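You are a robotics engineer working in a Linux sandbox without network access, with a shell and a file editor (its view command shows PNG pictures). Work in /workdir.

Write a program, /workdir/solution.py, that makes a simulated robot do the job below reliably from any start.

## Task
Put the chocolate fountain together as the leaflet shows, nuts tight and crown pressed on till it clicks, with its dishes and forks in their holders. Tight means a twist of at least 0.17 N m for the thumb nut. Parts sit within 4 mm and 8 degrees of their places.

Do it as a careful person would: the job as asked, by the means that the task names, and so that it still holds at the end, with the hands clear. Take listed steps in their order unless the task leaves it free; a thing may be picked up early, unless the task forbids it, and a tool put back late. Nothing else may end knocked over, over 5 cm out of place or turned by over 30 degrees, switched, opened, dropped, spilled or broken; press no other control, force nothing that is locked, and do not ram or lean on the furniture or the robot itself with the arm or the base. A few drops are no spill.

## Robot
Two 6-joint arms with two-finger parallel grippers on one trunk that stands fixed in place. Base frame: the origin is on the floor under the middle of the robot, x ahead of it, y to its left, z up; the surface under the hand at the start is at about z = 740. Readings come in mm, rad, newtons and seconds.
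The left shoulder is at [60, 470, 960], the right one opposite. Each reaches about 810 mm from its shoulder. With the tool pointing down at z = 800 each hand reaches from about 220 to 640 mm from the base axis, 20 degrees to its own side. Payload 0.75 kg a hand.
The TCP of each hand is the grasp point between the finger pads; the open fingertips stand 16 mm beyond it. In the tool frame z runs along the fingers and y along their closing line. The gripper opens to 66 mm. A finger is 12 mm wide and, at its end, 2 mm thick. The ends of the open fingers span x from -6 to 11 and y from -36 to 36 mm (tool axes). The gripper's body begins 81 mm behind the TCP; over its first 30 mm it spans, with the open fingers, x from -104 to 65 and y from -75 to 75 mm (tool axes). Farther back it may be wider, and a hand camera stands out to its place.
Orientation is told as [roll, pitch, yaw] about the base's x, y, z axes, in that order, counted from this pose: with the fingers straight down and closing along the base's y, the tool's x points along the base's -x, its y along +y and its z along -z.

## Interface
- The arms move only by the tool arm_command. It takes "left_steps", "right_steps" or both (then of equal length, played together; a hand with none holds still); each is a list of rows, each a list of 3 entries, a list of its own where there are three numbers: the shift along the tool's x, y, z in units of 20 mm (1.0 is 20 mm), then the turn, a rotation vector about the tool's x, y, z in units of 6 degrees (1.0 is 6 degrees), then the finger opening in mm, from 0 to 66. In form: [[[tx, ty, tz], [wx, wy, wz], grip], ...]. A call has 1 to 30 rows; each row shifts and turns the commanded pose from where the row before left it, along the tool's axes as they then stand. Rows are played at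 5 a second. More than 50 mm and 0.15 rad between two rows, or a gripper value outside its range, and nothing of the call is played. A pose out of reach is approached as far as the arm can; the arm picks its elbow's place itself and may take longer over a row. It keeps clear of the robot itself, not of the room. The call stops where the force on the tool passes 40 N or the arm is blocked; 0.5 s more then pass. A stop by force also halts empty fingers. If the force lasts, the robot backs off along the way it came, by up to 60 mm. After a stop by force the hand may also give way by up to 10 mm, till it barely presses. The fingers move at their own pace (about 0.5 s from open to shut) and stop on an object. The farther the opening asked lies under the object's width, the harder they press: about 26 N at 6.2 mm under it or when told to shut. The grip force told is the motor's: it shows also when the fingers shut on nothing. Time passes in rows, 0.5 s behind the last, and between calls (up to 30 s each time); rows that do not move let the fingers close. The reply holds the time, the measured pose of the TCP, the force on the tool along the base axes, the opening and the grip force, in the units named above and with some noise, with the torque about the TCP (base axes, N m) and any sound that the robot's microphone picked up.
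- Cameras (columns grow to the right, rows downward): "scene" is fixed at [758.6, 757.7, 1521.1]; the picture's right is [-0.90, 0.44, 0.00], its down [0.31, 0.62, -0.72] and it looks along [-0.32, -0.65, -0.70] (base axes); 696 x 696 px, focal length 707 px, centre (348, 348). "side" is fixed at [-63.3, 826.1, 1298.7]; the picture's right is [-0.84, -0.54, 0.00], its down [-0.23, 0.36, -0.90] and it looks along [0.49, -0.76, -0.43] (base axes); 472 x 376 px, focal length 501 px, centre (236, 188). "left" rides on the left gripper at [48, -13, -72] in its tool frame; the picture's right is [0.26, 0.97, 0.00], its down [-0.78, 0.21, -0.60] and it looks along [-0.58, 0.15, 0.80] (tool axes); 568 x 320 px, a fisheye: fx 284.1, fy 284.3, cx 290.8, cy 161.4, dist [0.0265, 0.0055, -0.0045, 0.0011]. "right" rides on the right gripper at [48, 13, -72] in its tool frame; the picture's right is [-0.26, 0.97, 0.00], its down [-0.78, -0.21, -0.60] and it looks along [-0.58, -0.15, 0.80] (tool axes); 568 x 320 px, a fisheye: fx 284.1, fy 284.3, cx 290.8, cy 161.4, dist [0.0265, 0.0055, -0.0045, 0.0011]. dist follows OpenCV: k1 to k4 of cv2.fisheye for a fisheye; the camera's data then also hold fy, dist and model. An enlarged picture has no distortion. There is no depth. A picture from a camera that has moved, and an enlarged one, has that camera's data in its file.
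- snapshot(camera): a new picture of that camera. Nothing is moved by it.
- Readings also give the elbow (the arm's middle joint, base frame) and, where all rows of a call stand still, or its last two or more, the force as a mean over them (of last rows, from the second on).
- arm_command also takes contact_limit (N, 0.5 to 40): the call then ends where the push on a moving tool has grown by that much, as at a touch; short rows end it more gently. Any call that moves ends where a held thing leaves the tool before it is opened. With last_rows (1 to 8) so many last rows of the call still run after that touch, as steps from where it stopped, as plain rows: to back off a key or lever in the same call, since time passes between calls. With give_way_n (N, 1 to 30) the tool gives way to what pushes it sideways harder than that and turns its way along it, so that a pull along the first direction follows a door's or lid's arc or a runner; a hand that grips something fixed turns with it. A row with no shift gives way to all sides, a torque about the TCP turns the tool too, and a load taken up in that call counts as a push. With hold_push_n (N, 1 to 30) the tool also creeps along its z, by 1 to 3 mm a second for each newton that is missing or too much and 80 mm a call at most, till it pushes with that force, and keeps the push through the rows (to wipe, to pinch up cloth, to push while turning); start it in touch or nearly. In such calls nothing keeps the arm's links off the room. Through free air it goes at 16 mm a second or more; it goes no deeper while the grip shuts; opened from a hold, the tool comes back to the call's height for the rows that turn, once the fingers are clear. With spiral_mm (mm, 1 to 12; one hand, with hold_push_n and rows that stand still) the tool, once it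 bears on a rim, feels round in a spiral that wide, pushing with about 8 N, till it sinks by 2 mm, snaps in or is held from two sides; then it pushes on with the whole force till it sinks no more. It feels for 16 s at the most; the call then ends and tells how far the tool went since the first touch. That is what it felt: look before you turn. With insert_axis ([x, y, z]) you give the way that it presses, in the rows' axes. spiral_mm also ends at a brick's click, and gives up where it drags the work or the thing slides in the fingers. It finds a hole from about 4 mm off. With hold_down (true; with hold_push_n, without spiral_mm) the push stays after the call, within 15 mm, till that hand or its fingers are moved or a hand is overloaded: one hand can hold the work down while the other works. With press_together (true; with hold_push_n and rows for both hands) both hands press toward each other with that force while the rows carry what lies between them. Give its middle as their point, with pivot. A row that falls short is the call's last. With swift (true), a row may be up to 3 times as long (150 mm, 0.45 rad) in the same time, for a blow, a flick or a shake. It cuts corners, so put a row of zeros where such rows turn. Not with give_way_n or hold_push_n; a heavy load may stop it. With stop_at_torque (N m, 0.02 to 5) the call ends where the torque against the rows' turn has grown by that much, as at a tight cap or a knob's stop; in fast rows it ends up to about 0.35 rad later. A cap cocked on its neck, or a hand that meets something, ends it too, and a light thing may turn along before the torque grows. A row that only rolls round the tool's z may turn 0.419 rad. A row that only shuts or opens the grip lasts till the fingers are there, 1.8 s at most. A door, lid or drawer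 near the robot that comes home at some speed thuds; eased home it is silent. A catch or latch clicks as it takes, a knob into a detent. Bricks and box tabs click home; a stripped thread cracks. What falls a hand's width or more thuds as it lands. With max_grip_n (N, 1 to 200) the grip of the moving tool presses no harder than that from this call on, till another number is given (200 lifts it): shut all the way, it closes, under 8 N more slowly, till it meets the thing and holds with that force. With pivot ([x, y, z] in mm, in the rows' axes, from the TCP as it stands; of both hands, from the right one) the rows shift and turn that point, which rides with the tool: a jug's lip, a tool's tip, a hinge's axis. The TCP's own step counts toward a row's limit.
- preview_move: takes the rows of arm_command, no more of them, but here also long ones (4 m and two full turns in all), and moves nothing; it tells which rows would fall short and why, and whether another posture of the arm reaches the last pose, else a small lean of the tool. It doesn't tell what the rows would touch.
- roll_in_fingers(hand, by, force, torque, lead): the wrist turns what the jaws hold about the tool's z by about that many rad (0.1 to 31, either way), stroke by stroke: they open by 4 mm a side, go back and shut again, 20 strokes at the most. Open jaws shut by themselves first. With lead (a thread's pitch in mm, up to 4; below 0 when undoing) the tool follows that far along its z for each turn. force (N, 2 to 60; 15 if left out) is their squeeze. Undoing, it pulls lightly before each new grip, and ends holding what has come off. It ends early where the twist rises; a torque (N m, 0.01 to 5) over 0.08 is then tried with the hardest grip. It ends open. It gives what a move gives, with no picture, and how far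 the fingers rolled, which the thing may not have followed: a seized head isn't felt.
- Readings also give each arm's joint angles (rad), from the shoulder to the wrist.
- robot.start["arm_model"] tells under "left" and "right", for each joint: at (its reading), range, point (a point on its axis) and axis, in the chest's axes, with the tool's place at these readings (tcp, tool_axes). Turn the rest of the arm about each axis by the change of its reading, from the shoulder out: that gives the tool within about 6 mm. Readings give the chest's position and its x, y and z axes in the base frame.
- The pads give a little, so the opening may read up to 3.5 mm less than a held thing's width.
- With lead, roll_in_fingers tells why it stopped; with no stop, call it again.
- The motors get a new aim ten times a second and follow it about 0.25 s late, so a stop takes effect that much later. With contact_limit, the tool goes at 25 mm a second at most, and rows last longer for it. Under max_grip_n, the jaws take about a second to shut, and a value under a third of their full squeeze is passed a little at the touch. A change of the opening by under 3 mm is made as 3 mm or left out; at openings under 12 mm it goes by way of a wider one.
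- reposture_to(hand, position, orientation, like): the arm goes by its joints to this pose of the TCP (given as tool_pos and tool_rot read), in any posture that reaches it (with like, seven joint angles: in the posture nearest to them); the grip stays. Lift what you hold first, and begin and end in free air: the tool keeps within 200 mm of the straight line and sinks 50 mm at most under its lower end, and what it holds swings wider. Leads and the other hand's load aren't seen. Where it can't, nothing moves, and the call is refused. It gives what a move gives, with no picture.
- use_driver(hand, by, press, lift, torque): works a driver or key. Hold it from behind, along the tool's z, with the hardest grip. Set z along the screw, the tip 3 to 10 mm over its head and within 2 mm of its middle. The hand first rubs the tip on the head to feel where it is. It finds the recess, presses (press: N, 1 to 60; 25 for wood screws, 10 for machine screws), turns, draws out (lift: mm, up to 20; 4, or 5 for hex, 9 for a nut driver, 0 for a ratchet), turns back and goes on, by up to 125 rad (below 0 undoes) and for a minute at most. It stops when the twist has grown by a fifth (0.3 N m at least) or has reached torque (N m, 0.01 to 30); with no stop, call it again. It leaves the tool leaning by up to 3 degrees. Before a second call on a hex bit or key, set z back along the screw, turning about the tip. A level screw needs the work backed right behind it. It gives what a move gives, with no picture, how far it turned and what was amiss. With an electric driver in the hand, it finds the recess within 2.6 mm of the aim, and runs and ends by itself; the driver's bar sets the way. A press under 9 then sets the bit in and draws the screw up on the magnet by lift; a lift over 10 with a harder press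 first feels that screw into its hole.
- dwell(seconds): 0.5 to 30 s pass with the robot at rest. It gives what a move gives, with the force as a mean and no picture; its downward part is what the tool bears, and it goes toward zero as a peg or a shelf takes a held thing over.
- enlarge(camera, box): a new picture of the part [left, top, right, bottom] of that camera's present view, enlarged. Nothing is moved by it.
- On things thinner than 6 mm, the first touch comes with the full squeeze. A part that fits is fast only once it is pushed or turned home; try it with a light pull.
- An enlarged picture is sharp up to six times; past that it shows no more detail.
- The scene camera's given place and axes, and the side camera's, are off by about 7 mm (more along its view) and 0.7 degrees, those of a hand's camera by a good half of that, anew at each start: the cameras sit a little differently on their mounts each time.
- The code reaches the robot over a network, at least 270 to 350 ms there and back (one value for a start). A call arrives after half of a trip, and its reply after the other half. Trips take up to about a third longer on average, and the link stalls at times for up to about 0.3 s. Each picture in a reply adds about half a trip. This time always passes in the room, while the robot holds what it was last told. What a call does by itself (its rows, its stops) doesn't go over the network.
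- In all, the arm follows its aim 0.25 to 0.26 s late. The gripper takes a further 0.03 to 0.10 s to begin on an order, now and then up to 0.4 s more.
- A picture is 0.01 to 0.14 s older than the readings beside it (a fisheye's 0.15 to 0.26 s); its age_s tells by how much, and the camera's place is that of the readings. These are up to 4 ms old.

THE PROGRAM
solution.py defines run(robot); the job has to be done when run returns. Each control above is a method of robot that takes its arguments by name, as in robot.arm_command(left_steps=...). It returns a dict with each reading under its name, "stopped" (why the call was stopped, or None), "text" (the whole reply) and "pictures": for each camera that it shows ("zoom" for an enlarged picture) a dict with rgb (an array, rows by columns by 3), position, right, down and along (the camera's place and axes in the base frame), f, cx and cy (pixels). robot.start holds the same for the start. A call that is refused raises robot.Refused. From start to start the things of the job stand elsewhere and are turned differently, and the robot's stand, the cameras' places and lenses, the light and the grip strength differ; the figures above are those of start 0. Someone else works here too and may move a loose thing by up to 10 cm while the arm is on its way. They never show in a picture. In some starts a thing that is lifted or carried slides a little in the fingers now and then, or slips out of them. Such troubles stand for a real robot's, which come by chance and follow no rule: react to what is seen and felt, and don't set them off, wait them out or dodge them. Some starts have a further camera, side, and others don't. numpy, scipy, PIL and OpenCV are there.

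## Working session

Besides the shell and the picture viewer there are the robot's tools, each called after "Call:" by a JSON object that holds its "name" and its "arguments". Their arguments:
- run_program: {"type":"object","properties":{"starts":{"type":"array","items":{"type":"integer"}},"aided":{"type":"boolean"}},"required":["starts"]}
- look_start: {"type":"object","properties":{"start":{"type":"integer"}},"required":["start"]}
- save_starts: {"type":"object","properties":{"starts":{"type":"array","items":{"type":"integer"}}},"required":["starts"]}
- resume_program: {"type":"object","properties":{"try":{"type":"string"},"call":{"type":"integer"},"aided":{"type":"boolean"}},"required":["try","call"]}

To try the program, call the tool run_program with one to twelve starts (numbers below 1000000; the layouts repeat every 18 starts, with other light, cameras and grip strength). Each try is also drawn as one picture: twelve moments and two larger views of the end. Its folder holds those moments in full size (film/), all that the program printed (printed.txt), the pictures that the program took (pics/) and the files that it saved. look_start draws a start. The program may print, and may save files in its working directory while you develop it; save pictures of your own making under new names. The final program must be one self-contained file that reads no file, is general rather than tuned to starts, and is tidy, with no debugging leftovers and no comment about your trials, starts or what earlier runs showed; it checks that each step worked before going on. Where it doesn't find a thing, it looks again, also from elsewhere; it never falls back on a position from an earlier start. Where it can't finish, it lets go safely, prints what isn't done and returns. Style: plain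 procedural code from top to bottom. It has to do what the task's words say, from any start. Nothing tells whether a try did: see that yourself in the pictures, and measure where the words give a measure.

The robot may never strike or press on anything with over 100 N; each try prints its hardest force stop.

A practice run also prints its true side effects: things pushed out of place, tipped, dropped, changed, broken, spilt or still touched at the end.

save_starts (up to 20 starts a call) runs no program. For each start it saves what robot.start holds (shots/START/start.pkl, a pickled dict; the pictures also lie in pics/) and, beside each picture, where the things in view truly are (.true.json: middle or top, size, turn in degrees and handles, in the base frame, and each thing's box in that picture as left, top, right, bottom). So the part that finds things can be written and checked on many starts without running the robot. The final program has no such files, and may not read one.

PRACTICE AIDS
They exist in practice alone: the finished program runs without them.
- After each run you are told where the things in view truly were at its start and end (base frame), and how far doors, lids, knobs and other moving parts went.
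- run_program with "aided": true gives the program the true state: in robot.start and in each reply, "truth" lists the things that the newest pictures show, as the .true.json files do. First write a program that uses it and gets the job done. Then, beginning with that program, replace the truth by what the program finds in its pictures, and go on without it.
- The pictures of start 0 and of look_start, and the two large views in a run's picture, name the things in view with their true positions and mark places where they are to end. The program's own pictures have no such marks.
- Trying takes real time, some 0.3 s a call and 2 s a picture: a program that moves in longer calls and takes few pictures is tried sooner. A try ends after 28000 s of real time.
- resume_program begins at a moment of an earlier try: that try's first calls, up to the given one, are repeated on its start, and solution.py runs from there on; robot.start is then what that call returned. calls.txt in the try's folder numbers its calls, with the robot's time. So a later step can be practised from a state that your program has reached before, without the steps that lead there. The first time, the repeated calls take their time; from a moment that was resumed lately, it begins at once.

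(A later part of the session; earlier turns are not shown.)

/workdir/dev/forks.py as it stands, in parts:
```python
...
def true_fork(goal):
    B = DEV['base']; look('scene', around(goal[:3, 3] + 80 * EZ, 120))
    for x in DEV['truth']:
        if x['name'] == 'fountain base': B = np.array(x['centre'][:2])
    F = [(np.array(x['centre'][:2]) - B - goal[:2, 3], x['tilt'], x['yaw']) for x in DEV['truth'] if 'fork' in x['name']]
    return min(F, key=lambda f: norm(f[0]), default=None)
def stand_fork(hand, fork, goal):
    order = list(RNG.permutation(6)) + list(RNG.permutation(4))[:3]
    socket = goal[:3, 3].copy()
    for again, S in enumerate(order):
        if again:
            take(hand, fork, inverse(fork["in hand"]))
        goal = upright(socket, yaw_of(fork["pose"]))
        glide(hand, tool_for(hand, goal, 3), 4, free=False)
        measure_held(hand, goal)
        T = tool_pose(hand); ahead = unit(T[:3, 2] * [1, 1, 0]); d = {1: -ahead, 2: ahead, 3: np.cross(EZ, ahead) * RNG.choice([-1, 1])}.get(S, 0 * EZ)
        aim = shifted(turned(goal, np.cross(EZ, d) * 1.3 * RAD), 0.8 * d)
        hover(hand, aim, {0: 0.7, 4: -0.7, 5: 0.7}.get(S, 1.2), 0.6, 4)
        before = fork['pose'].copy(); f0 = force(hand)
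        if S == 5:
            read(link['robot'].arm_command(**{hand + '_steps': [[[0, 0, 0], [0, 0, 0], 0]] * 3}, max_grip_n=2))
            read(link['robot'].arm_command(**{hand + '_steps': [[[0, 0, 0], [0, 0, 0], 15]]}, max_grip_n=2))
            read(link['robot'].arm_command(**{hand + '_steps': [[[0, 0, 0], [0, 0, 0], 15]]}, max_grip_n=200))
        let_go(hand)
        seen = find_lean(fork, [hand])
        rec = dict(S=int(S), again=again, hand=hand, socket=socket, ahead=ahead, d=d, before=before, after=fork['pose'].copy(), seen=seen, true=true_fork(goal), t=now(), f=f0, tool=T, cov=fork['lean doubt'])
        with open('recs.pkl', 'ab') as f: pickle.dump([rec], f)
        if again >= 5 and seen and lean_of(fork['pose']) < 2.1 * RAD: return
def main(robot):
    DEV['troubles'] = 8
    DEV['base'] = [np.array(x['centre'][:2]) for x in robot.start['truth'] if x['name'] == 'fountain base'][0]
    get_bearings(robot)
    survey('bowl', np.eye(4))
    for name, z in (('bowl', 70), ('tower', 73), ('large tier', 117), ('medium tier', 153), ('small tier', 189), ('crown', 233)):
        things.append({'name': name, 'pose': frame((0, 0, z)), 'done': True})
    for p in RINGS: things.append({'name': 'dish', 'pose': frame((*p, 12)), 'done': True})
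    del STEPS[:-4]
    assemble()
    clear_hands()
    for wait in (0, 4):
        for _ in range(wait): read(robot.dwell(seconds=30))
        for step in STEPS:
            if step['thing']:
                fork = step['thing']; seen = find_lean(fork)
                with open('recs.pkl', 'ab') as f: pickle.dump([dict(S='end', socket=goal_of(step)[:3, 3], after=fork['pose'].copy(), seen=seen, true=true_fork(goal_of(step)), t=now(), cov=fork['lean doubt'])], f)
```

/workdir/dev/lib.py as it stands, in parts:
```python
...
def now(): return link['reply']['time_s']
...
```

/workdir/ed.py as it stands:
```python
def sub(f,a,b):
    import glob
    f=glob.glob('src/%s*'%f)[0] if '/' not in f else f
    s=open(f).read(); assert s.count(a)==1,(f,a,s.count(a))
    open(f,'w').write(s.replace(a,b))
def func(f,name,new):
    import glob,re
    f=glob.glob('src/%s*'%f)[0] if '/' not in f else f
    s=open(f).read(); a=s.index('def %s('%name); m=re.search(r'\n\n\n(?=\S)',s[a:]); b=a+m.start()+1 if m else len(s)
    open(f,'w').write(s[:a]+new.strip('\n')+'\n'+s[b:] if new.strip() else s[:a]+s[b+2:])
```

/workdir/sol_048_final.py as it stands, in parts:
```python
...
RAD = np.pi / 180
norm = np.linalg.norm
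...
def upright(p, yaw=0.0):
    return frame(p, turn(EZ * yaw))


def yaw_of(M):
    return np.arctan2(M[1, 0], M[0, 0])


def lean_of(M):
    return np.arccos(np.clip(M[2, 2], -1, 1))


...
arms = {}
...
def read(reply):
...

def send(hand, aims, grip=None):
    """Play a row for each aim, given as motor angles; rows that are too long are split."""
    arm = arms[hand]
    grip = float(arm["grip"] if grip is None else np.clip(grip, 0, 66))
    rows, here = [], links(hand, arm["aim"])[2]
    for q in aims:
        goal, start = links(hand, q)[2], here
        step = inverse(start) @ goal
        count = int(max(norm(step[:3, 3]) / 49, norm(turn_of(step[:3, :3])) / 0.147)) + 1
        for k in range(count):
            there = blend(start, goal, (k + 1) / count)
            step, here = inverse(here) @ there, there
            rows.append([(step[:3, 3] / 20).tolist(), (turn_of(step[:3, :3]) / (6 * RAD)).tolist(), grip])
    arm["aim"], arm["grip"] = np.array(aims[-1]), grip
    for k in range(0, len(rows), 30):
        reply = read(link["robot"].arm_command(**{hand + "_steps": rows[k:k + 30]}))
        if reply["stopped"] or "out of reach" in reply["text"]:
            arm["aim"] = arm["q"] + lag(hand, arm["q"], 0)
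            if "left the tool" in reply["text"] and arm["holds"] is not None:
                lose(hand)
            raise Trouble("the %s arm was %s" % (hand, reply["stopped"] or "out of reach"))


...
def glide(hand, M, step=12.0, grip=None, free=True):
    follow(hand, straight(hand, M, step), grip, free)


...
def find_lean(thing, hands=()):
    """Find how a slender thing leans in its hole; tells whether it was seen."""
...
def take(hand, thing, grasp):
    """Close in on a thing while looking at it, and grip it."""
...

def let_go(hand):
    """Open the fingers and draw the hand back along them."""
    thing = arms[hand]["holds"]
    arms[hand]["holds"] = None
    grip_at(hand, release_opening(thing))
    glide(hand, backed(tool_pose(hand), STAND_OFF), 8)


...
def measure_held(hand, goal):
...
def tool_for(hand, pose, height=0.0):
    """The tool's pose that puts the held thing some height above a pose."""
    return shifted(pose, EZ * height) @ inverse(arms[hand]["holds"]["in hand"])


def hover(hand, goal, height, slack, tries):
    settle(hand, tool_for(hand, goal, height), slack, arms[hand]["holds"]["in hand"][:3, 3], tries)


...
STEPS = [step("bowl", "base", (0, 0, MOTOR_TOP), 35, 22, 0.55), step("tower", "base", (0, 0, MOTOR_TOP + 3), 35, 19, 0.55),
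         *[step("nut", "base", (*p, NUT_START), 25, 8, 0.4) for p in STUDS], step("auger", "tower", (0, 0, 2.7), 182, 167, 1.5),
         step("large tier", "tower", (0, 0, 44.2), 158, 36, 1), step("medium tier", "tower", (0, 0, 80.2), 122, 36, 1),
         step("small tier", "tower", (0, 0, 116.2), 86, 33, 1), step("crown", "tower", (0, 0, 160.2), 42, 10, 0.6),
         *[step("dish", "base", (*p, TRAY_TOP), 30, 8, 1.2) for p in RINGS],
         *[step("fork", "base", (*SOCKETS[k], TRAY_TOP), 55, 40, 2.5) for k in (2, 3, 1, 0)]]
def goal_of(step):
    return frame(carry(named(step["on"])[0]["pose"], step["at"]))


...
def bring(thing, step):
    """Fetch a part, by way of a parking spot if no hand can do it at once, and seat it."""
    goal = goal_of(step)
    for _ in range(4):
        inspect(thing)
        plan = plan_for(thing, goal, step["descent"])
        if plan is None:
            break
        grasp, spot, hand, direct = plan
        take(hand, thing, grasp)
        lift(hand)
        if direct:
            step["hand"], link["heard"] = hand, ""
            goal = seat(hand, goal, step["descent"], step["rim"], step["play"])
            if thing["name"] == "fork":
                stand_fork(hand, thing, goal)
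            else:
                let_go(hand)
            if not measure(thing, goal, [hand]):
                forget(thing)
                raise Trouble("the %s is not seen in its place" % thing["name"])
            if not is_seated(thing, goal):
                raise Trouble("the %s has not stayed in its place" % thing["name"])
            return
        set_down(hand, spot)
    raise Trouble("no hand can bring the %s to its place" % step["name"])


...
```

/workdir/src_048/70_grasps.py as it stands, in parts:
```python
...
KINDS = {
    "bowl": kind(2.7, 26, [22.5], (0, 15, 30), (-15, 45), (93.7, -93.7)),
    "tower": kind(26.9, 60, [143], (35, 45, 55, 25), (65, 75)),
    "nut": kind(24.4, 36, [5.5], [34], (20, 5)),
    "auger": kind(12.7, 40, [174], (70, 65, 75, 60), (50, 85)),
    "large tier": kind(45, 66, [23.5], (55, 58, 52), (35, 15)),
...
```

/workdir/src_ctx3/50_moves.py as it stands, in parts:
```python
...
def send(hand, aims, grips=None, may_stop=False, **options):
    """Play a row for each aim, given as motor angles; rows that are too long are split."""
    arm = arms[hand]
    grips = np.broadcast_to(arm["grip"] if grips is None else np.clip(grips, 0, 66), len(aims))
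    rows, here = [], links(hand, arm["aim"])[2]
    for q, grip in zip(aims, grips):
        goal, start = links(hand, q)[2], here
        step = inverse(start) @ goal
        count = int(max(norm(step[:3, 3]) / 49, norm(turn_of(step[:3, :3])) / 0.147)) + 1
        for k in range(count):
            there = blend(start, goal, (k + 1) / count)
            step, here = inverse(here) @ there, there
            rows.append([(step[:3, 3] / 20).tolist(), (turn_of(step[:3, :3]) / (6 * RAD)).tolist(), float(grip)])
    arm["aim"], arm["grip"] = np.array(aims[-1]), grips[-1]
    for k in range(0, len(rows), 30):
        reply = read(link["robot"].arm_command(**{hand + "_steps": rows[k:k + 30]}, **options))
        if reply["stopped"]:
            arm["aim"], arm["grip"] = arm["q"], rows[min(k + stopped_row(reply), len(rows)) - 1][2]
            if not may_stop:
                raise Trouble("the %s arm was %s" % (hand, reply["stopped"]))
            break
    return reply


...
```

```bash
cd /workdir && cat src/88_fastening.py && cat build.py && grep -n "def release_opening" -A12 src/*.py && grep -n "\"fork\"" src/20_shapes.py src/70_grasps.py src/65_finding.py | head -40 && cat u4.py
```

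```text
# ---------------------------------------------------------------- nuts and crown

STIFFNESS = np.array([200, 260, 260, 80, 110, 15])
NUT_OPEN, NUT_SHUT, NUT_START, TIGHT = 31, 14, 84, 0.2


def nut_grip(nut, heading, nudge=0):
    x, y, z = nut["pose"][:3, 3] + nudge
    return upright((x, y, 0), heading * RAD) @ pinch(34, max(z + 5, 85))


def stroke_headings(hand, nut):
    """The headings of a clockwise stroke, in the gap between the bowl's rim and the tower and within the arm's reach."""
    headings = [h for h in np.arange(23, -24, -2) - 90 * SIDE[hand] if within_range(angles_for(hand, nut_grip(nut, h))) > 0.08]
    if len(headings) < 10:
        raise Trouble("the %s hand cannot turn its nut" % hand)
    return np.linspace(headings[0], headings[-1], 7)


def swing_round(hand, nut, headings, opening, free=False, nudge=0):
    """Swing the fingers about a nut's axis, more and more off it by a nudge; gives how far the joints end short of their goal."""
    path = [angles_for(hand, nut_grip(nut, heading, nudge * min(k / 3, 1))) for k, heading in enumerate(headings[1:])]
    follow(hand, path, opening, free, rest=False)
    return path[-1] - arms[hand]["q"]


def stroke(hand, nut, back, forth, nudge):
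    """Open and swing back, then grip the nut and swing it on; gives the twist that the wrist feels at the end, and the fingertips' miss."""
    miss = swing_round(hand, nut, back, NUT_OPEN)
    arms[hand]["aim"] = arms[hand]["aim"] - 0.3 * miss
    swing_round(hand, nut, forth, NUT_SHUT, nudge=nudge)
    twist = -np.dot(link["reply"][hand + "_wrist_torque"], tool_pose(hand)[:3, 2])
    say('stroke', miss_of(hand, nut_grip(nut, forth[-1]), CORNER)[0], 'w', arms[hand]['width'], 'tw %.2f' % twist, 'g', link['reply'][hand + '_grip_force'])
    if not NUT_SHUT + 4 < arms[hand]["width"] < NUT_OPEN - 3:
        raise Trouble("the %s hand has lost hold of its nut" % hand)
    return twist, miss_of(hand, nut_grip(nut, forth[-1]), CORNER)[0]


def find_on_stud(hand, nut):
    view = look(hand, extent(nut, 8))
    for far in (4, 10):
        best = seek([view], nut, nut["pose"], across(far), [1.5, 1.5, 1, 0.3 * RAD, 0.3 * RAD, 1e-4], 1.0)
        note("screw", nut, view, best)
        if best["found"] > 0.55:
            nut["pose"] = frame(best["pose"][:3, 3])
            return
    raise Trouble("the %s nut is not seen on its stud" % hand)


def run_down(hand, nut, headings):
    """Run a nut down its stud, stroke by stroke, at last with short ones till the fingers slip; tells whether it felt tight."""
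    twists, heights, loaded, home, lead = [], [], 0, nut["pose"][:3, 3], np.zeros(3)
    idle = nut.setdefault("idle twists", [0.0])
    for _ in range(34):
        heights.append(nut["pose"][2, 3] - FLANGE_TOP)
        nudge = np.clip(0.5 * (home - nut["pose"][:3, 3]), -3, 3) * [1, 1, 0]
        short, at = heights[-1] < 1.2 or loaded > 0, 6
        for start, end in [(0, 3), (1, 4), (2, 5), (3, 6)] if short else [(0, 6)] * 5:
            twist, miss = stroke(hand, nut, headings[start:at + 1][::-1], headings[start:end + 1], lead + nudge * (not short))
            twists.append(twist - np.mean(idle))
            at = end
            if not short:
                lead = 0.8 * lead - 0.35 * np.clip(miss, -3, 3) * [1, 1, 0]
            if heights[-1] > 3.5:
                idle.append(twist)
            elif not short and sum(twists[-2:]) > 0.24:
                break
        resists = np.mean(twists[-4 if short else -2:]) > min(0.0033 * link["reply"][hand + "_grip_force"], 0.08)
        loaded = loaded + 1 if resists and heights[-1] <= 3.5 else max(loaded - 1, 0)
        grip_at(hand, NUT_OPEN)
        find_on_stud(hand, nut)
        if loaded >= 3 and sorted(twists[-8:])[-2] / np.cos(34 * RAD) > TIGHT:
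            return True
        if loaded >= 8 and np.mean(heights[-8:-5]) - np.mean(heights[-3:]) < 0.5:
            break
    if heights[-1] > 2.5:
        raise Trouble("the %s nut does not run down its stud" % hand)
    return False


def tighten(nut, stud):
    """Tighten a nut with the hand on its side; the strokes may drag the fountain along a little."""
    hand = "left" if stud[1] > 0 else "right"
    nut["pose"] = frame((*stud, nut["pose"][2, 3]))
    headings = stroke_headings(hand, nut)
    travel(hand, angles_for(hand, backed(nut_grip(nut, headings[-1]), STAND_OFF)), NUT_OPEN)
    glide(hand, backed(nut_grip(nut, headings[-1]), 20), 8)
    find_on_stud(hand, nut)
    glide(hand, nut_grip(nut, headings[-1]), 5)
    for way in (-1, 1) * 3:
        swing_round(hand, nut, headings[::way], NUT_OPEN, True)
    if not run_down(hand, nut, headings):
        print("The %s nut is as tight as the fingers can make it, which may be too little." % hand)
    glide(hand, backed(tool_pose(hand), STAND_OFF), 8)
    nut.update(pose=frame((*stud, FLANGE_TOP)), tight=True)
    park(hand)


def press_home(hand, crown):
    """Press on the crown's top with shut fingers, harder and harder, until it clicks."""
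    top = carry(crown["pose"], (0, 0, 46))
    out = top - carry(stand_of(hand), SHOULDER[hand])
    R = tool_axes(np.arctan2(out[1], out[0]), 42 * RAD)
    M = frame(top - R @ CORNER, R)
    grip_at(hand, 0)
    travel(hand, angles_for(hand, shifted(M, EZ * 25)))
    glide(hand, shifted(M, EZ * 6), 6)
    settle(hand, shifted(M, EZ * 6), 1, CORNER, 2)
    q = angles_for(hand, M)
    rest = q + lag(hand, q, 0)
    per_newton = -joint_rates(hand, q, carry(links(hand, q)[2], CORNER))[2] / 1000 / STIFFNESS
    for push in (0, 5, 9, 13, 17, 21, 25, 29):
        send(hand, [rest + push * per_newton] * 2)
        say('press', push, carry(tool_pose(hand), CORNER) - top, force(hand), arms[hand]['width'])
        if has_clicked():
            break
    send(hand, [rest + push * per_newton * share for share in (0.7, 0.35, 0)])
    glide(hand, shifted(M, EZ * 30), 8)
    if not has_clicked():
        raise Trouble("the crown does not click")


def has_clicked():
    return "snap" in link["heard"] or "click" in link["heard"]
import glob,sys,base64,os,re
s=''.join(open(f).read() for f in sorted(glob.glob('src/*.py')))
if len(sys.argv)>1:
    s=''.join(l for l in s.splitlines(True) if not l.rstrip().endswith('# final'))
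    s+='\n\n'+open('dev/lib.py').read()
    for a in sys.argv[1:]:
        if a.endswith('.pkl'): s+='\nSTATE=%r\n'%base64.b64encode(open(a,'rb').read())
        else: s+='\n\n'+open(f'dev/{a}.py').read()
else:
    s=''.join(l.replace('  # final','') for l in s.splitlines(True) if not l.rstrip().endswith('# dev') and not re.match(r'\s*(say|note|note_scene|checkpoint)\(',l))
    s=re.sub(r'\n{4,}','\n\n\n',s)
compile(s,'solution.py','exec')
open('solution.py','w').write(s)
src/70_grasps.py:92:def release_opening(thing):
src/70_grasps.py-93-    return min(KINDS[thing["name"]]["width"] + (7 if thing["name"] == "nut" else 15), 66)
src/70_grasps.py-94-
src/70_grasps.py-95-
src/70_grasps.py-96-def plan_righting(hand, nut, goal):
src/70_grasps.py-97-    """The easiest way to take a tipped nut across its rim and set it down so that it falls flat, upper face up."""
src/70_grasps.py-98-    middle, axis = carry(nut["pose"], SHAPES["nut"]["middle"]), nut["pose"][:3, 2]
src/70_grasps.py-99-    axis = axis * np.sign(axis @ [-0.3, 0, 1])
src/70_grasps.py-100-    lean, best = np.arccos(axis[2]), (CRAMPED, None, goal)
src/70_grasps.py-101-    blocks = obstacles(hand, [nut], other_arm=False)
src/70_grasps.py-102-    for way, tilt, out in itertools.product((1, -1), (28, 20, 14), (0, 3)):
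src/70_grasps.py-103-        left = max(lean - (tilt + 36) * RAD, 0)
src/70_grasps.py-104-        down = turned(nut["pose"], unit(np.cross(axis, EZ)) * (lean - left), middle)
src/20_shapes.py:57:SLENDER = {"auger": 3 * RAD, "fork": 8 * RAD}
src/20_shapes.py:161:    "fork": turned_part([(1.75, 24), (1.75, 99.6), (3.8, 99.6), (5.95, 104), (5.95, 156.7), (5, 157.8), (0, 157.8)], [2, 5], [0, 2, 3],
src/70_grasps.py:31:    "fork": kind(11.7, 32, [130], (45, 58), (70, 82), step=5),
src/70_grasps.py:33:KINDS["fork"]["grasps"] += [pinch(65, 144), pinch(70, 144)]
src/70_grasps.py:65:    return is_tipped(thing) or thing["pose"][2, 3] > (TRAY_TOP if thing["name"] == "fork" else 0) + 5
src/65_finding.py:15:    holes = [carry(rack, (*p, 0)) for p in (RACK_HOLES if name == "fork" else [AUGER_HOLE])] + [(*p, TRAY_TOP) for p in SOCKETS if name == "fork"]
import numpy as np
np.set_printoptions(suppress=True, linewidth=200, precision=1)
D={180:((508,33),[(504,184),(514,-120)],[(566,160),(440,155),(448,-94),(577,-90)],[(506,88),(510,-24)]),
181:((507,30),[(508,181),(509,-122)],[(574,153),(439,155),(443,-94),(572,-95)],[(507,85),(508,-27)]),
183:((503,30),[(500,182),(509,-122)],[(563,156),(432,148),(443,-99),(570,-92)],[(502,85),(505,-27)]),
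186:((499,31),[(496,181),(504,-121)],[(560,157),(431,150),(435,-97),(567,-92)],[(498,86),(500,-26)]),
188:((508,31),[(504,182),(515,-122)],[(568,156),(439,151),(446,-98),(577,-92)],[(506,86),(510,-26)]),
189:((495,-10),[(484,141),(508,-160)],[(548,121),(422,110),(445,-135),(569,-128)],[(491,47),(499,-65)]),
190:((507,33),[(502,183),(513,-119)],[(566,158),(441,155),(450,-96),(576,-89)],[(505,88),(509,-24)]),
191:((508,36),[(500,187),(517,-116)],[(567,160),(436,156),(451,-92),(580,-85)],[(505,91),(511,-21)]),
192:((490,37),[(481,188),(501,-114)],[(546,165),(418,157),(437,-90),(563,-78)],[(486,93),(494,-19)]),
193:((503,28),[(500,179),(507,-123)],[(561,153),(432,150),(443,-98),(570,-95)],[(502,84),(504,-28)]),
195:((511,29),[(509,180),(515,-123)],[(570,153),(443,152),(450,-97),(579,-91)],[(510,85),(512,-27)]),
197:((503,29),[(500,180),(508,-123)],[(563,155),(436,152),(440,-97),(566,-94)],[(501,85),(505,-27)])}
for s,(c,d,f,n) in D.items():
    P=np.array([c]+d+n,float);Q=np.array([(0,0),(0,152),(0,-152),(0,56),(0,-56)],float)
    m=P.mean(0);a=np.arctan2(np.sum(Q[:,0]*(P-m)[:,1]-Q[:,1]*(P-m)[:,0]),np.sum(Q*(P-m)))
    R=np.array([[np.cos(a),-np.sin(a)],[np.sin(a),np.cos(a)]])
    F=(np.array(f)-m)@R-np.array([(64,124),(-64,124),(-64,-124),(64,-124)])
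    print(s,'yaw %.1f'%np.degrees(a),'rest',np.linalg.norm((P-m)@R-Q,axis=1).max().round(1),'fork middles',np.linalg.norm(F,axis=1))
```

```bash
cd /workdir && cat > e50.py <<'EOF'
from ed import *
sub('50','def send(hand, aims, grip=None):','def send(hand, aims, grip=None, **options):')
sub('50','arm_command(**{hand + "_steps": rows[k:k + 30]}))','arm_command(**{hand + "_steps": rows[k:k + 30]}, **options))')
sub('80','''def let_go(hand):
    """Open the fingers and draw the hand back along them."""
    thing = arms[hand]["holds"]
    arms[hand]["holds"] = None
''','''def slacken(hand, opening):
    """Ease the grip and part the fingers slowly, so that they do not flick what they held."""
    rest = [arms[hand]["aim"]]
    try:
        send(hand, rest * 3, 0, max_grip_n=2)
        send(hand, rest, opening, max_grip_n=2)
    finally:
        send(hand, rest, opening, max_grip_n=200)


def let_go(hand, gently=False):
    """Open the fingers and draw the hand back along them."""
    thing = arms[hand]["holds"]
    arms[hand]["holds"] = None
    if gently:
        slacken(hand, KINDS[thing["name"]]["width"] + 3.3)
''')
func('85','stand_fork','''
def stand_fork(hand, fork, goal, grasp):
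    """Let a fork go just off the floor of its socket, so that it stays upright; if it falls across the socket, take it again."""
    for again in range(8):
        if again:
            take(hand, fork, grasp)
        goal = upright(goal[:3, 3], yaw_of(fork["pose"]))
        glide(hand, tool_for(hand, goal, 3), 4, free=False)
        measure_held(hand, goal)
        hover(hand, goal, 0.7, 0.6, 4)
        let_go(hand, gently=True)
        fork["pose"] = goal.copy()
        if not find_lean(fork, [hand]) or lean_of(fork["pose"]) < 1.4 * RAD:
            return
''')
sub('90','stand_fork(hand, thing, goal)','stand_fork(hand, thing, goal, grasp)')
EOF
python3 e50.py && sed -n 1,92p src/70_grasps.py && grep -n "def seek" -A40 src/60_seeing.py src/30_vision.py | head -70
```

```text
# ---------------------------------------------------------------- choosing a grasp

PAD, CORNER, BITE = np.array([3.4, 0, 8.0]), np.array([8.04, 0, 15.7]), np.array([3.4, 0, 11.5])
STAND_OFF, RISE, CRAMPED = 70, 50, 100


def pinch(tilt, low, aside=0.0):
    """The tool's pose in a thing's frame: the pads on its axis, or aside of it, and the fingertips down to a height."""
    R = tool_axes(0, tilt * RAD)
    return frame(np.append(EY[:2] * aside - (R @ PAD)[:2], low - (R @ CORNER)[2]), R)


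def kind(width, opening, low, tilts, spare_tilts, asides=(0,), step=15):
    """A thing's width where it is gripped, how far to open, its usual and its spare grasps, and their turns about its axis."""
    usual, spare = ([pinch(*grasp) for grasp in itertools.product(some, low, asides)] for some in (tilts, spare_tilts))
    return {"width": width, "opening": opening, "grasps": usual, "spare": spare, "yaws": np.arange(0, 360, step) * RAD}


KINDS = {
    "bowl": kind(2.7, 26, [22.5], (0, 15, 30), (-15, 45), (93.7, -93.7)),
    "tower": kind(26.9, 60, [143], (35, 45, 55, 25), (65, 75)),
    "nut": kind(24.4, 36, [5.5], [34], (20, 5)),
    "auger": kind(12.7, 40, [174], (70, 65, 75, 60), (50, 85)),
    "large tier": kind(45, 66, [23.5], (55, 58, 52), (35, 15)),
    "medium tier": kind(39, 62, [23.5], (50, 55, 45), (30, 10)),
    "small tier": kind(34, 58, [23.5], (50, 55, 45), (30, 10)),
    "crown": kind(38.5, 62, [15], (50, 55, 45), (60, 70, 25)),
    "dish": kind(51, 66, [15], (0, 15, 30), (45, 55)),
    "fork": kind(11.7, 32, [130], (45, 58), (70, 82), step=5),
}
KINDS["fork"]["grasps"] += [pinch(65, 144), pinch(70, 144)]


def backed(M, by):
    return M @ frame((0, 0, -by))


def awkwardness(hand, M, rise, opening, blocks):
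    """A cost of a tool pose with the way in along the fingers and the way up; infinite where a joint or the room runs out."""
    if M[2, 2] > 0.1:
        return np.inf
    poses = [M, backed(M, STAND_OFF / 2), backed(M, STAND_OFF), shifted(M, EZ * rise / 2), shifted(M, EZ * rise)]
    points, angles, margin, space = hand_points(hand, opening), [], np.inf, np.inf
    for pose in poses:
        angles.append(angles_for(hand, pose))
        margin = min(margin, within_range(angles[-1]))
        space = min(space, clearance(hand, angles[-1], points, blocks)) if margin > -0.06 else -np.inf
        if space < -1.5:
            return np.inf
    cost = 3 * np.exp(-margin / 0.15) + 4 * np.exp(-space / 8) + 0.25 * abs(angles[0][3]) + 0.15 * abs(angles[0][5])
    return cost + CRAMPED * (margin < 0 or space < 1.5)


def costs_round(hand, thing, pose, grasp, rise, opening, axis=EZ):
    """The cost of a grasp of a thing at a pose, for each turn about an axis through its middle."""
    blocks, middle = obstacles(hand, [thing], other_arm=False), carry(pose, SHAPES[thing["name"]]["middle"])
    poses = [turned(pose @ grasp, axis * yaw, middle) for yaw in KINDS[thing["name"]]["yaws"]]
    return np.array([awkwardness(hand, M, rise, opening, blocks) for M in poses])


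def has_fallen(thing):
    """Whether a thing is tipped or has come to rest on top of something."""
    return is_tipped(thing) or thing["pose"][2, 3] > (TRAY_TOP if thing["name"] == "fork" else 0) + 5


def grasps_for(thing):
    """A thing's grasps; for a fallen one always the spare ones too, and shallower and rolled-over ones, counted from its lowest side."""
    spec, R = KINDS[thing["name"]], thing["pose"][:3, :3]
    if not has_fallen(thing):
        return spec["grasps"] + spec["spare"] * thing.get("spare grasps", False)
    lowest = upright((0, 0, 0), np.arctan2(-R[2, 1], -R[2, 0]))
    rolls = [np.eye(4)] + [turned(np.eye(4), EZ * np.pi, PAD)] * int(SHAPES[thing["name"]]["middle"][2] > 50)
    return [lowest @ backed(grasp, by) @ roll for by in (0, 5) for roll in rolls for grasp in spec["grasps"] + spec["spare"]]


def plan_carry(hand, thing, goal, descent):
    """The easiest way for a hand to take a thing to a goal: its cost, the grasp and the goal."""
    spec, best = KINDS[thing["name"]], (CRAMPED, None, goal)
    for rank, grasp in enumerate(grasps_for(thing)):
        take = costs_round(hand, thing, thing["pose"], grasp, RISE, spec["opening"], thing["pose"][:3, 2]) + 0.12 * rank
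        if take.min() >= best[0]:
            continue
        leave = costs_round(hand, thing, goal, grasp, descent, release_opening(thing))
        costs = take + (np.minimum(leave, np.roll(leave, len(leave) // 2)) if thing["name"] in TWOFOLD else leave.min())
        if costs.min() < best[0]:
            best = (costs.min(), upright((0, 0, 0), spec["yaws"][costs.argmin()]) @ grasp, goal)
    return best


def release_opening(thing):
```

```bash
cd /workdir && python3 - <<'EOF'
s=open('dev/forks.py').read()
a=s.index('def stand_fork'); b=s.index('def main')
new='''_find_lean = find_lean
def find_lean(thing, hands=()):
    seen = _find_lean(thing, hands)
    if hands: print('LEAN', seen, round(lean_of(thing['pose']) / RAD, 1), thing['pose'][:3, 3].round(1), round(now()))
    return seen
'''
m=s[b:]
m=m[:m.index('    for wait in (0, 4):')]+'''    for _ in range(2): read(robot.dwell(seconds=30))
    for step in STEPS:
        t = true_fork(goal_of(step)); print('END', step['finished'], None if t is None else (norm(t[0]).round(1), t[1]))
'''
open('dev/forks2.py','w').write(s[:a]+new+m)
EOF
cat dev/forks2.py | tail -22; python3 build.py full forks2
```

```text
        if x['name'] == 'fountain base': B = np.array(x['centre'][:2])
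    F = [(np.array(x['centre'][:2]) - B - goal[:2, 3], x['tilt'], x['yaw']) for x in DEV['truth'] if 'fork' in x['name']]
    return min(F, key=lambda f: norm(f[0]), default=None)
_find_lean = find_lean
def find_lean(thing, hands=()):
    seen = _find_lean(thing, hands)
    if hands: print('LEAN', seen, round(lean_of(thing['pose']) / RAD, 1), thing['pose'][:3, 3].round(1), round(now()))
    return seen
def main(robot):
    DEV['troubles'] = 8
    DEV['base'] = [np.array(x['centre'][:2]) for x in robot.start['truth'] if x['name'] == 'fountain base'][0]
    get_bearings(robot)
    survey('bowl', np.eye(4))
    for name, z in (('bowl', 70), ('tower', 73), ('large tier', 117), ('medium tier', 153), ('small tier', 189), ('crown', 233)):
        things.append({'name': name, 'pose': frame((0, 0, z)), 'done': True})
    for p in RINGS: things.append({'name': 'dish', 'pose': frame((*p, 12)), 'done': True})
    del STEPS[:-4]
    assemble()
    clear_hands()
    for _ in range(2): read(robot.dwell(seconds=30))
    for step in STEPS:
        t = true_fork(goal_of(step)); print('END', step['finished'], None if t is None else (norm(t[0]).round(1), t[1]))
```

Call:
{"name": "run_program", "arguments": {"starts": [200,201,203,206,600,602], "aided": true}}

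```text
start 200: the program ran to its end; ended at 784 s after 447 calls; force stops 0; side effects: none; picture: runs/050_start200/film.png
truly, at the start (base frame, mm): fountain bowl middle [595.0, 357.0, 770.0], turned 102.0 degrees; fountain tower middle [357.0, 308.0, 837.0], turned 103.0 degrees; fountain auger middle [660.0, -30.0, 845.0], turned -90.0 degrees; large fountain tier middle [595.0, -280.0, 769.0], turned -90.0 degrees; medium fountain tier middle [401.0, -383.0, 769.0], turned 45.0 degrees; small fountain tier middle [388.0, -219.0, 769.0], turned 101.0 degrees; sprinkle dish middle [364.0, -12.0, 770.0], turned -175.0 degrees; sprinkle dish middle [380.0, -100.0, 770.0], turned 77.0 degrees; dipping fork middle [659.0, 208.0, 831.0], turned -90.0 degrees; dipping fork middle [661.0, 153.0, 831.0], turned -90.0 degrees; dipping fork middle [659.0, 88.0, 831.0], turned -90.0 degrees; dipping fork middle [659.0, 28.0, 831.0], turned -90.0 degrees; thumb nut middle [442.0, 292.0, 759.0], turned -80.0 degrees; thumb nut middle [450.0, 363.0, 759.0], turned 79.0 degrees; fountain crown middle [316.0, 68.0, 775.0], turned -98.0 degrees; fountain base middle [515.0, 30.0, 798.0], turned -90.0 degrees
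truly, at the end (base frame, mm): fountain bowl middle [595.0, 357.0, 770.0], turned 102.0 degrees; fountain tower middle [357.0, 308.0, 837.0], turned 103.0 degrees; fountain auger middle [660.0, -30.0, 845.0], turned -90.0 degrees; large fountain tier middle [595.0, -280.0, 769.0], turned -90.0 degrees; medium fountain tier middle [401.0, -383.0, 769.0], turned 45.0 degrees; small fountain tier middle [388.0, -219.0, 769.0], turned 101.0 degrees; sprinkle dish middle [364.0, -12.0, 770.0], turned -175.0 degrees; sprinkle dish middle [380.0, -100.0, 770.0], turned 77.0 degrees; dipping fork middle [580.0, 154.0, 843.0], turned -105.0 degrees; dipping fork middle [452.0, 155.0, 843.0], turned 176.0 degrees; dipping fork middle [578.0, -94.0, 843.0], turned -21.0 degrees; dipping fork middle [452.0, -94.0, 843.0], turned -51.0 degrees; thumb nut middle [442.0, 292.0, 759.0], turned -80.0 degrees; thumb nut middle [450.0, 363.0, 759.0], turned 79.0 degrees; fountain crown middle [316.0, 68.0, 775.0], turned -98.0 degrees
LEAN True 3.1 [  64.8 -123.5   11.4] 295
LEAN True 1.7 [  64.3 -123.7   11.6] 326
LEAN True 0.1 [  63.5 -124.3   12.1] 355
LEAN True 0.1 [ -63.7 -124.6   11.8] 457
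LEAN True 4.2 [-64.  123.3  12.2] 553
LEAN True 1.3 [-64.  123.9  12.2] 585
LEAN True 2.9 [ 63.4 124.   12.2] 676
LEAN True 0.7 [ 63.7 123.6  11.9] 710
END True (np.float64(1.0), 0)
END True (np.float64(1.0), 0)
END True (np.float64(1.4), 0)
END True (np.float64(1.0), 1)

start 201: the program ran to its end; ended at 775 s after 419 calls; force stops 0; side effects: none; picture: runs/050_start201/film.png
truly, at the start (base frame, mm): fountain bowl middle [576.0, 366.0, 770.0], turned -54.0 degrees; fountain tower middle [375.0, 370.0, 837.0], turned -90.0 degrees; fountain auger middle [660.0, -30.0, 845.0], turned -90.0 degrees; large fountain tier middle [595.0, -280.0, 769.0], turned -90.0 degrees; medium fountain tier middle [439.0, -399.0, 769.0], turned 95.0 degrees; small fountain tier middle [333.0, -230.0, 769.0], turned -116.0 degrees; sprinkle dish middle [329.0, -20.0, 770.0], turned 61.0 degrees; sprinkle dish middle [438.0, -261.0, 770.0], turned 157.0 degrees; dipping fork middle [659.0, 208.0, 831.0], turned -90.0 degrees; dipping fork middle [660.0, 150.0, 831.0], turned -90.0 degrees; dipping fork middle [659.0, 88.0, 831.0], turned -90.0 degrees; dipping fork middle [659.0, 28.0, 831.0], turned -90.0 degrees; thumb nut middle [330.0, 251.0, 759.0], turned -36.0 degrees; thumb nut middle [395.0, 148.0, 759.0], turned -136.0 degrees; fountain crown middle [315.0, 62.0, 775.0], turned 47.0 degrees; fountain base middle [515.0, 30.0, 798.0], turned -90.0 degrees
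truly, at the end (base frame, mm): fountain bowl middle [576.0, 366.0, 770.0], turned -54.0 degrees; fountain tower middle [375.0, 370.0, 837.0], turned -90.0 degrees; fountain auger middle [660.0, -30.0, 845.0], turned -90.0 degrees; large fountain tier middle [595.0, -280.0, 769.0], turned -90.0 degrees; medium fountain tier middle [439.0, -399.0, 769.0], turned 95.0 degrees; small fountain tier middle [333.0, -230.0, 769.0], turned -116.0 degrees; sprinkle dish middle [329.0, -20.0, 770.0], turned 61.0 degrees; sprinkle dish middle [438.0, -261.0, 770.0], turned 156.0 degrees; dipping fork middle [580.0, 153.0, 843.0], turned -165.0 degrees; dipping fork middle [451.0, 154.0, 843.0], turned -71.0 degrees; dipping fork middle [579.0, -93.0, 843.0], turned -119.0 degrees; dipping fork middle [451.0, -95.0, 843.0], turned -52.0 degrees; thumb nut middle [330.0, 251.0, 759.0], turned -36.0 degrees; thumb nut middle [395.0, 148.0, 759.0], turned -136.0 degrees; fountain crown middle [315.0, 62.0, 775.0], turned 47.0 degrees
LEAN True 3.6 [  64.5 -122.9   11.7] 308
LEAN True 4.3 [  64.3 -122.7   12.2] 342
LEAN True 0.3 [  64.1 -123.1   11.4] 374
LEAN True 0.3 [ -64.5 -125.5   11.4] 482
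LEAN True 2.6 [-64.6 123.8  10.7] 578
LEAN True 0.5 [-64.5 123.9  11. ] 610
LEAN True 0.5 [ 64.6 124.   11.3] 699
END True (np.float64(1.0), 0)
END True (np.float64(1.0), 0)
END True (np.float64(0.0), 0)
END True (np.float64(1.4), 0)

start 203: the program ran to its end; ended at 850 s after 521 calls; force stops 0; side effects: none; picture: runs/050_start203/film.png
truly, at the start (base frame, mm): fountain bowl middle [566.0, 303.0, 770.0], turned -89.0 degrees; fountain tower middle [328.0, 311.0, 837.0], turned 8.0 degrees; fountain auger middle [610.0, -80.0, 845.0], turned -90.0 degrees; large fountain tier middle [504.0, -302.0, 769.0], turned 4.0 degrees; medium fountain tier middle [321.0, -450.0, 769.0], turned 166.0 degrees; small fountain tier middle [327.0, -291.0, 769.0], turned 105.0 degrees; sprinkle dish middle [254.0, 81.0, 770.0], turned 88.0 degrees; sprinkle dish middle [300.0, -180.0, 770.0], turned -90.0 degrees; dipping fork middle [608.0, 158.0, 831.0], turned -90.0 degrees; dipping fork middle [610.0, 100.0, 831.0], turned -90.0 degrees; dipping fork middle [608.0, 38.0, 831.0], turned -90.0 degrees; dipping fork middle [608.0, -22.0, 831.0], turned -90.0 degrees; thumb nut middle [331.0, 86.0, 759.0], turned 21.0 degrees; thumb nut middle [292.0, 199.0, 759.0], turned 128.0 degrees; fountain crown middle [266.0, 10.0, 775.0], turned 19.0 degrees; fountain base middle [465.0, -20.0, 798.0], turned -90.0 degrees
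truly, at the end (base frame, mm): fountain bowl middle [566.0, 303.0, 770.0], turned -89.0 degrees; fountain tower middle [328.0, 311.0, 837.0], turned 8.0 degrees; fountain auger middle [610.0, -80.0, 845.0], turned -90.0 degrees; large fountain tier middle [504.0, -302.0, 769.0], turned 5.0 degrees; medium fountain tier middle [321.0, -450.0, 769.0], turned 166.0 degrees; small fountain tier middle [327.0, -291.0, 769.0], turned 105.0 degrees; sprinkle dish middle [254.0, 81.0, 770.0], turned 88.0 degrees; sprinkle dish middle [300.0, -180.0, 770.0], turned -90.0 degrees; dipping fork middle [529.0, 105.0, 843.0], turned -103.0 degrees; dipping fork middle [399.0, 99.0, 843.0], turned 173.0 degrees; dipping fork middle [401.0, -144.0, 843.0], turned -99.0 degrees; dipping fork middle [529.0, -145.0, 843.0], turned -85.0 degrees; thumb nut middle [331.0, 86.0, 759.0], turned 21.0 degrees; thumb nut middle [292.0, 199.0, 759.0], turned 128.0 degrees; fountain crown middle [266.0, 10.0, 775.0], turned 19.0 degrees; truffle middle [500.0, 683.0, 748.0], turned 36.0 degrees
LEAN True 2.0 [  64.2 -123.7   11.8] 196
LEAN True 2.0 [  64.4 -124.4   12.1] 232
LEAN True 1.2 [  64.8 -124.7   12.4] 262
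LEAN True 0.3 [ -64.2 -123.9   11.5] 358
LEAN True 4.1 [-63.3 123.   12.3] 462
LEAN True 3.6 [-64.2 124.9  12.1] 491
LEAN True 3.5 [-63.8 124.6  12.3] 525
LEAN True 3.5 [-64.2 123.3  11.8] 560
LEAN True 2.7 [-63.8 124.3  12. ] 595
LEAN True 3.3 [-64.1 124.7  12.1] 626
LEAN True 2.9 [-63.9 123.4  12.1] 655
LEAN True 3.7 [-64.  124.9  11.8] 689
LEAN True 0.3 [ 63.8 124.1  12. ] 774
END True (np.float64(1.0), 0)
END True (np.float64(0.0), 0)
END True (np.float64(5.4), 4)
END True (np.float64(1.0), 0)

start 206: the program ran to its end; ended at 684 s after 366 calls; force stops 0; side effects: none; picture: runs/050_start206/film.png
truly, at the start (base frame, mm): fountain bowl middle [597.0, 358.0, 770.0], turned -69.0 degrees; fountain tower middle [395.0, 392.0, 837.0], turned -99.0 degrees; fountain auger middle [660.0, -30.0, 845.0], turned -90.0 degrees; large fountain tier middle [617.0, -256.0, 769.0], turned -91.0 degrees; medium fountain tier middle [443.0, -448.0, 769.0], turned -12.0 degrees; small fountain tier middle [354.0, -165.0, 769.0], turned -7.0 degrees; sprinkle dish middle [380.0, -48.0, 770.0], turned 149.0 degrees; sprinkle dish middle [310.0, -277.0, 770.0], turned 118.0 degrees; dipping fork middle [658.0, 208.0, 831.0], turned -90.0 degrees; dipping fork middle [660.0, 153.0, 831.0], turned -90.0 degrees; dipping fork middle [658.0, 88.0, 831.0], turned -90.0 degrees; dipping fork middle [658.0, 28.0, 831.0], turned -90.0 degrees; thumb nut middle [284.0, 251.0, 753.0], turned -86.0 degrees; thumb nut middle [309.0, 318.0, 759.0], turned -10.0 degrees; fountain crown middle [372.0, 191.0, 775.0], turned 21.0 degrees; fountain base middle [515.0, 30.0, 798.0], turned -90.0 degrees
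truly, at the end (base frame, mm): fountain bowl middle [597.0, 358.0, 770.0], turned -69.0 degrees; fountain tower middle [395.0, 392.0, 837.0], turned -99.0 degrees; fountain auger middle [660.0, -30.0, 845.0], turned -90.0 degrees; large fountain tier middle [617.0, -256.0, 769.0], turned -90.0 degrees; medium fountain tier middle [443.0, -448.0, 769.0], turned -12.0 degrees; small fountain tier middle [354.0, -165.0, 769.0], turned -6.0 degrees; sprinkle dish middle [380.0, -48.0, 770.0], turned 150.0 degrees; sprinkle dish middle [310.0, -277.0, 770.0], turned 118.0 degrees; dipping fork middle [579.0, 153.0, 843.0], turned -110.0 degrees; dipping fork middle [452.0, 154.0, 843.0], turned 167.0 degrees; dipping fork middle [579.0, -94.0, 843.0], turned -123.0 degrees; dipping fork middle [450.0, -94.0, 843.0], turned -51.0 degrees; thumb nut middle [284.0, 251.0, 753.0], turned -86.0 degrees; thumb nut middle [309.0, 318.0, 759.0], turned -10.0 degrees; fountain crown middle [372.0, 191.0, 775.0], turned 21.0 degrees
LEAN True 0.6 [  64.3 -124.1   12. ] 300
LEAN True 0.3 [ -64.9 -125.6   11.4] 394
LEAN True 3.3 [-65.  124.7  11.1] 488
LEAN True 0.1 [-64.  124.2  11.3] 522
LEAN True 0.6 [ 64.3 122.6  12. ] 608
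END True (np.float64(0.0), 0)
END True (np.float64(1.0), 0)
END True (np.float64(1.0), 0)
END True (np.float64(1.0), 0)

start 600: the program ran to its end; ended at 638 s after 280 calls; force stops 0; side effects: none; picture: runs/050_start600/film.png
truly, at the start (base frame, mm): fountain bowl middle [617.0, 356.0, 770.0], turned 12.0 degrees; fountain tower middle [422.0, 369.0, 837.0], turned 116.0 degrees; fountain auger middle [660.0, -30.0, 845.0], turned -90.0 degrees; large fountain tier middle [595.0, -280.0, 769.0], turned -90.0 degrees; medium fountain tier middle [433.0, -364.0, 769.0], turned -19.0 degrees; small fountain tier middle [439.0, -231.0, 769.0], turned 73.0 degrees; sprinkle dish middle [368.0, -37.0, 770.0], turned -18.0 degrees; sprinkle dish middle [386.0, 121.0, 770.0], turned 172.0 degrees; dipping fork middle [659.0, 208.0, 831.0], turned -90.0 degrees; dipping fork middle [661.0, 153.0, 831.0], turned -90.0 degrees; dipping fork middle [659.0, 88.0, 831.0], turned -90.0 degrees; dipping fork middle [659.0, 28.0, 831.0], turned -90.0 degrees; thumb nut middle [290.0, 123.0, 753.0], turned -14.0 degrees; thumb nut middle [305.0, 385.0, 759.0], turned 42.0 degrees; fountain crown middle [339.0, 207.0, 775.0], turned -133.0 degrees; fountain base middle [515.0, 30.0, 798.0], turned -90.0 degrees
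truly, at the end (base frame, mm): fountain bowl middle [617.0, 356.0, 770.0], turned 12.0 degrees; fountain tower middle [422.0, 369.0, 837.0], turned 116.0 degrees; fountain auger middle [660.0, -30.0, 845.0], turned -90.0 degrees; large fountain tier middle [595.0, -280.0, 769.0], turned -90.0 degrees; medium fountain tier middle [433.0, -364.0, 769.0], turned -18.0 degrees; small fountain tier middle [439.0, -231.0, 769.0], turned 73.0 degrees; sprinkle dish middle [368.0, -37.0, 770.0], turned -18.0 degrees; sprinkle dish middle [386.0, 121.0, 770.0], turned 173.0 degrees; dipping fork middle [580.0, 153.0, 843.0], turned -106.0 degrees; dipping fork middle [451.0, 154.0, 843.0], turned -94.0 degrees; dipping fork middle [580.0, -94.0, 843.0], turned -117.0 degrees; dipping fork middle [451.0, -95.0, 843.0], turned -50.0 degrees; thumb nut middle [290.0, 123.0, 753.0], turned -14.0 degrees; thumb nut middle [305.0, 385.0, 759.0], turned 42.0 degrees; fountain crown middle [339.0, 207.0, 775.0], turned -133.0 degrees
LEAN True 0.4 [  64.9 -124.2   12.7] 292
LEAN True 0.1 [ -64.3 -126.6   12.1] 384
LEAN True 0.4 [-64.  122.4  11.9] 466
LEAN True 1.1 [ 64.5 124.3  11.2] 562
END True (np.float64(1.0), 0)
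END True (np.float64(1.0), 0)
END True (np.float64(0.0), 0)
END True (np.float64(1.4), 0)

start 602: the program ran to its end; ended at 694 s after 328 calls; force stops 0; side effects: none; picture: runs/050_start602/film.png
truly, at the start (base frame, mm): fountain bowl middle [597.0, 358.0, 770.0], turned -69.0 degrees; fountain tower middle [395.0, 392.0, 837.0], turned -99.0 degrees; fountain auger middle [660.0, -30.0, 845.0], turned -90.0 degrees; large fountain tier middle [617.0, -256.0, 769.0], turned -90.0 degrees; medium fountain tier middle [443.0, -448.0, 769.0], turned -12.0 degrees; small fountain tier middle [354.0, -165.0, 769.0], turned -6.0 degrees; sprinkle dish middle [380.0, -48.0, 770.0], turned 150.0 degrees; sprinkle dish middle [310.0, -277.0, 770.0], turned 118.0 degrees; dipping fork middle [658.0, 208.0, 831.0], turned -90.0 degrees; dipping fork middle [660.0, 153.0, 831.0], turned -90.0 degrees; dipping fork middle [658.0, 88.0, 831.0], turned -90.0 degrees; dipping fork middle [658.0, 28.0, 831.0], turned -90.0 degrees; thumb nut middle [284.0, 252.0, 753.0], turned -86.0 degrees; thumb nut middle [309.0, 318.0, 759.0], turned -10.0 degrees; fountain crown middle [372.0, 191.0, 775.0], turned 21.0 degrees; fountain base middle [515.0, 30.0, 798.0], turned -90.0 degrees
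truly, at the end (base frame, mm): fountain bowl middle [597.0, 358.0, 770.0], turned -69.0 degrees; fountain tower middle [395.0, 392.0, 837.0], turned -99.0 degrees; fountain auger middle [660.0, -30.0, 845.0], turned -90.0 degrees; large fountain tier middle [617.0, -256.0, 769.0], turned -90.0 degrees; medium fountain tier middle [443.0, -448.0, 769.0], turned -12.0 degrees; small fountain tier middle [354.0, -165.0, 769.0], turned -6.0 degrees; sprinkle dish middle [380.0, -48.0, 770.0], turned 150.0 degrees; sprinkle dish middle [310.0, -277.0, 770.0], turned 118.0 degrees; dipping fork middle [579.0, 155.0, 843.0], turned -105.0 degrees; dipping fork middle [452.0, 154.0, 843.0], turned 164.0 degrees; dipping fork middle [580.0, -93.0, 843.0], turned -121.0 degrees; dipping fork middle [450.0, -93.0, 843.0], turned -51.0 degrees; thumb nut middle [284.0, 252.0, 753.0], turned -86.0 degrees; thumb nut middle [309.0, 318.0, 759.0], turned -10.0 degrees; fountain crown middle [372.0, 191.0, 775.0], turned 21.0 degrees
LEAN True 0.7 [  64.4 -122.4   11.1] 290
LEAN True 2.7 [ -64.3 -125.6   11.7] 385
LEAN True 0.3 [ -64.8 -125.1   11.3] 416
LEAN True 3.9 [-64.  122.5  11.6] 504
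LEAN True 1.0 [-64.5 123.1  11.6] 534
LEAN True 0.8 [ 64.8 123.1  11.2] 620
END True (np.float64(1.4), 0)
END True (np.float64(1.4), 0)
END True (np.float64(1.0), 0)
END True (np.float64(1.0), 0)
```

```bash
cd /workdir && cat u9.py | head -40; ls runs/049_*/recs.pkl | wc -l; grep -v "^ *$" runs/050_start203/printed.txt | sed -n 1,400p | grep -n -i "MEASURED\|LEAN\|miss\|PLAN\|FAILED" | sed -n 30,90p
```

```text
from u7 import *
Q=[r for r in R if r['S']!='end' and r['true']]
for thr in (1.0,1.2,1.4,1.8):
    A=[r for r in Q if r['seen'] and n(r['lean'])<thr and r['S'] in (0,4,5)]
    print(thr,len(A),np.bincount([int(r['true'][1]) for r in A]),'of',np.bincount([int(r['true'][1]) for r in Q if r['S'] in (0,4,5)]))
for r in Q:
    if (n(r['lean'])<1.4 and r['true'][1]>=3) or not r['seen'] or (n(r['lean'])>1.4 and r['true'][1]==0): print(r['run'],r['S'],r['socket'][:2].round(),r['seen'],r['lean'],r['true'],None if r['cov'] is None else np.degrees(np.sqrt(np.diag(r['cov'])[3:5])).round(2))
10
```

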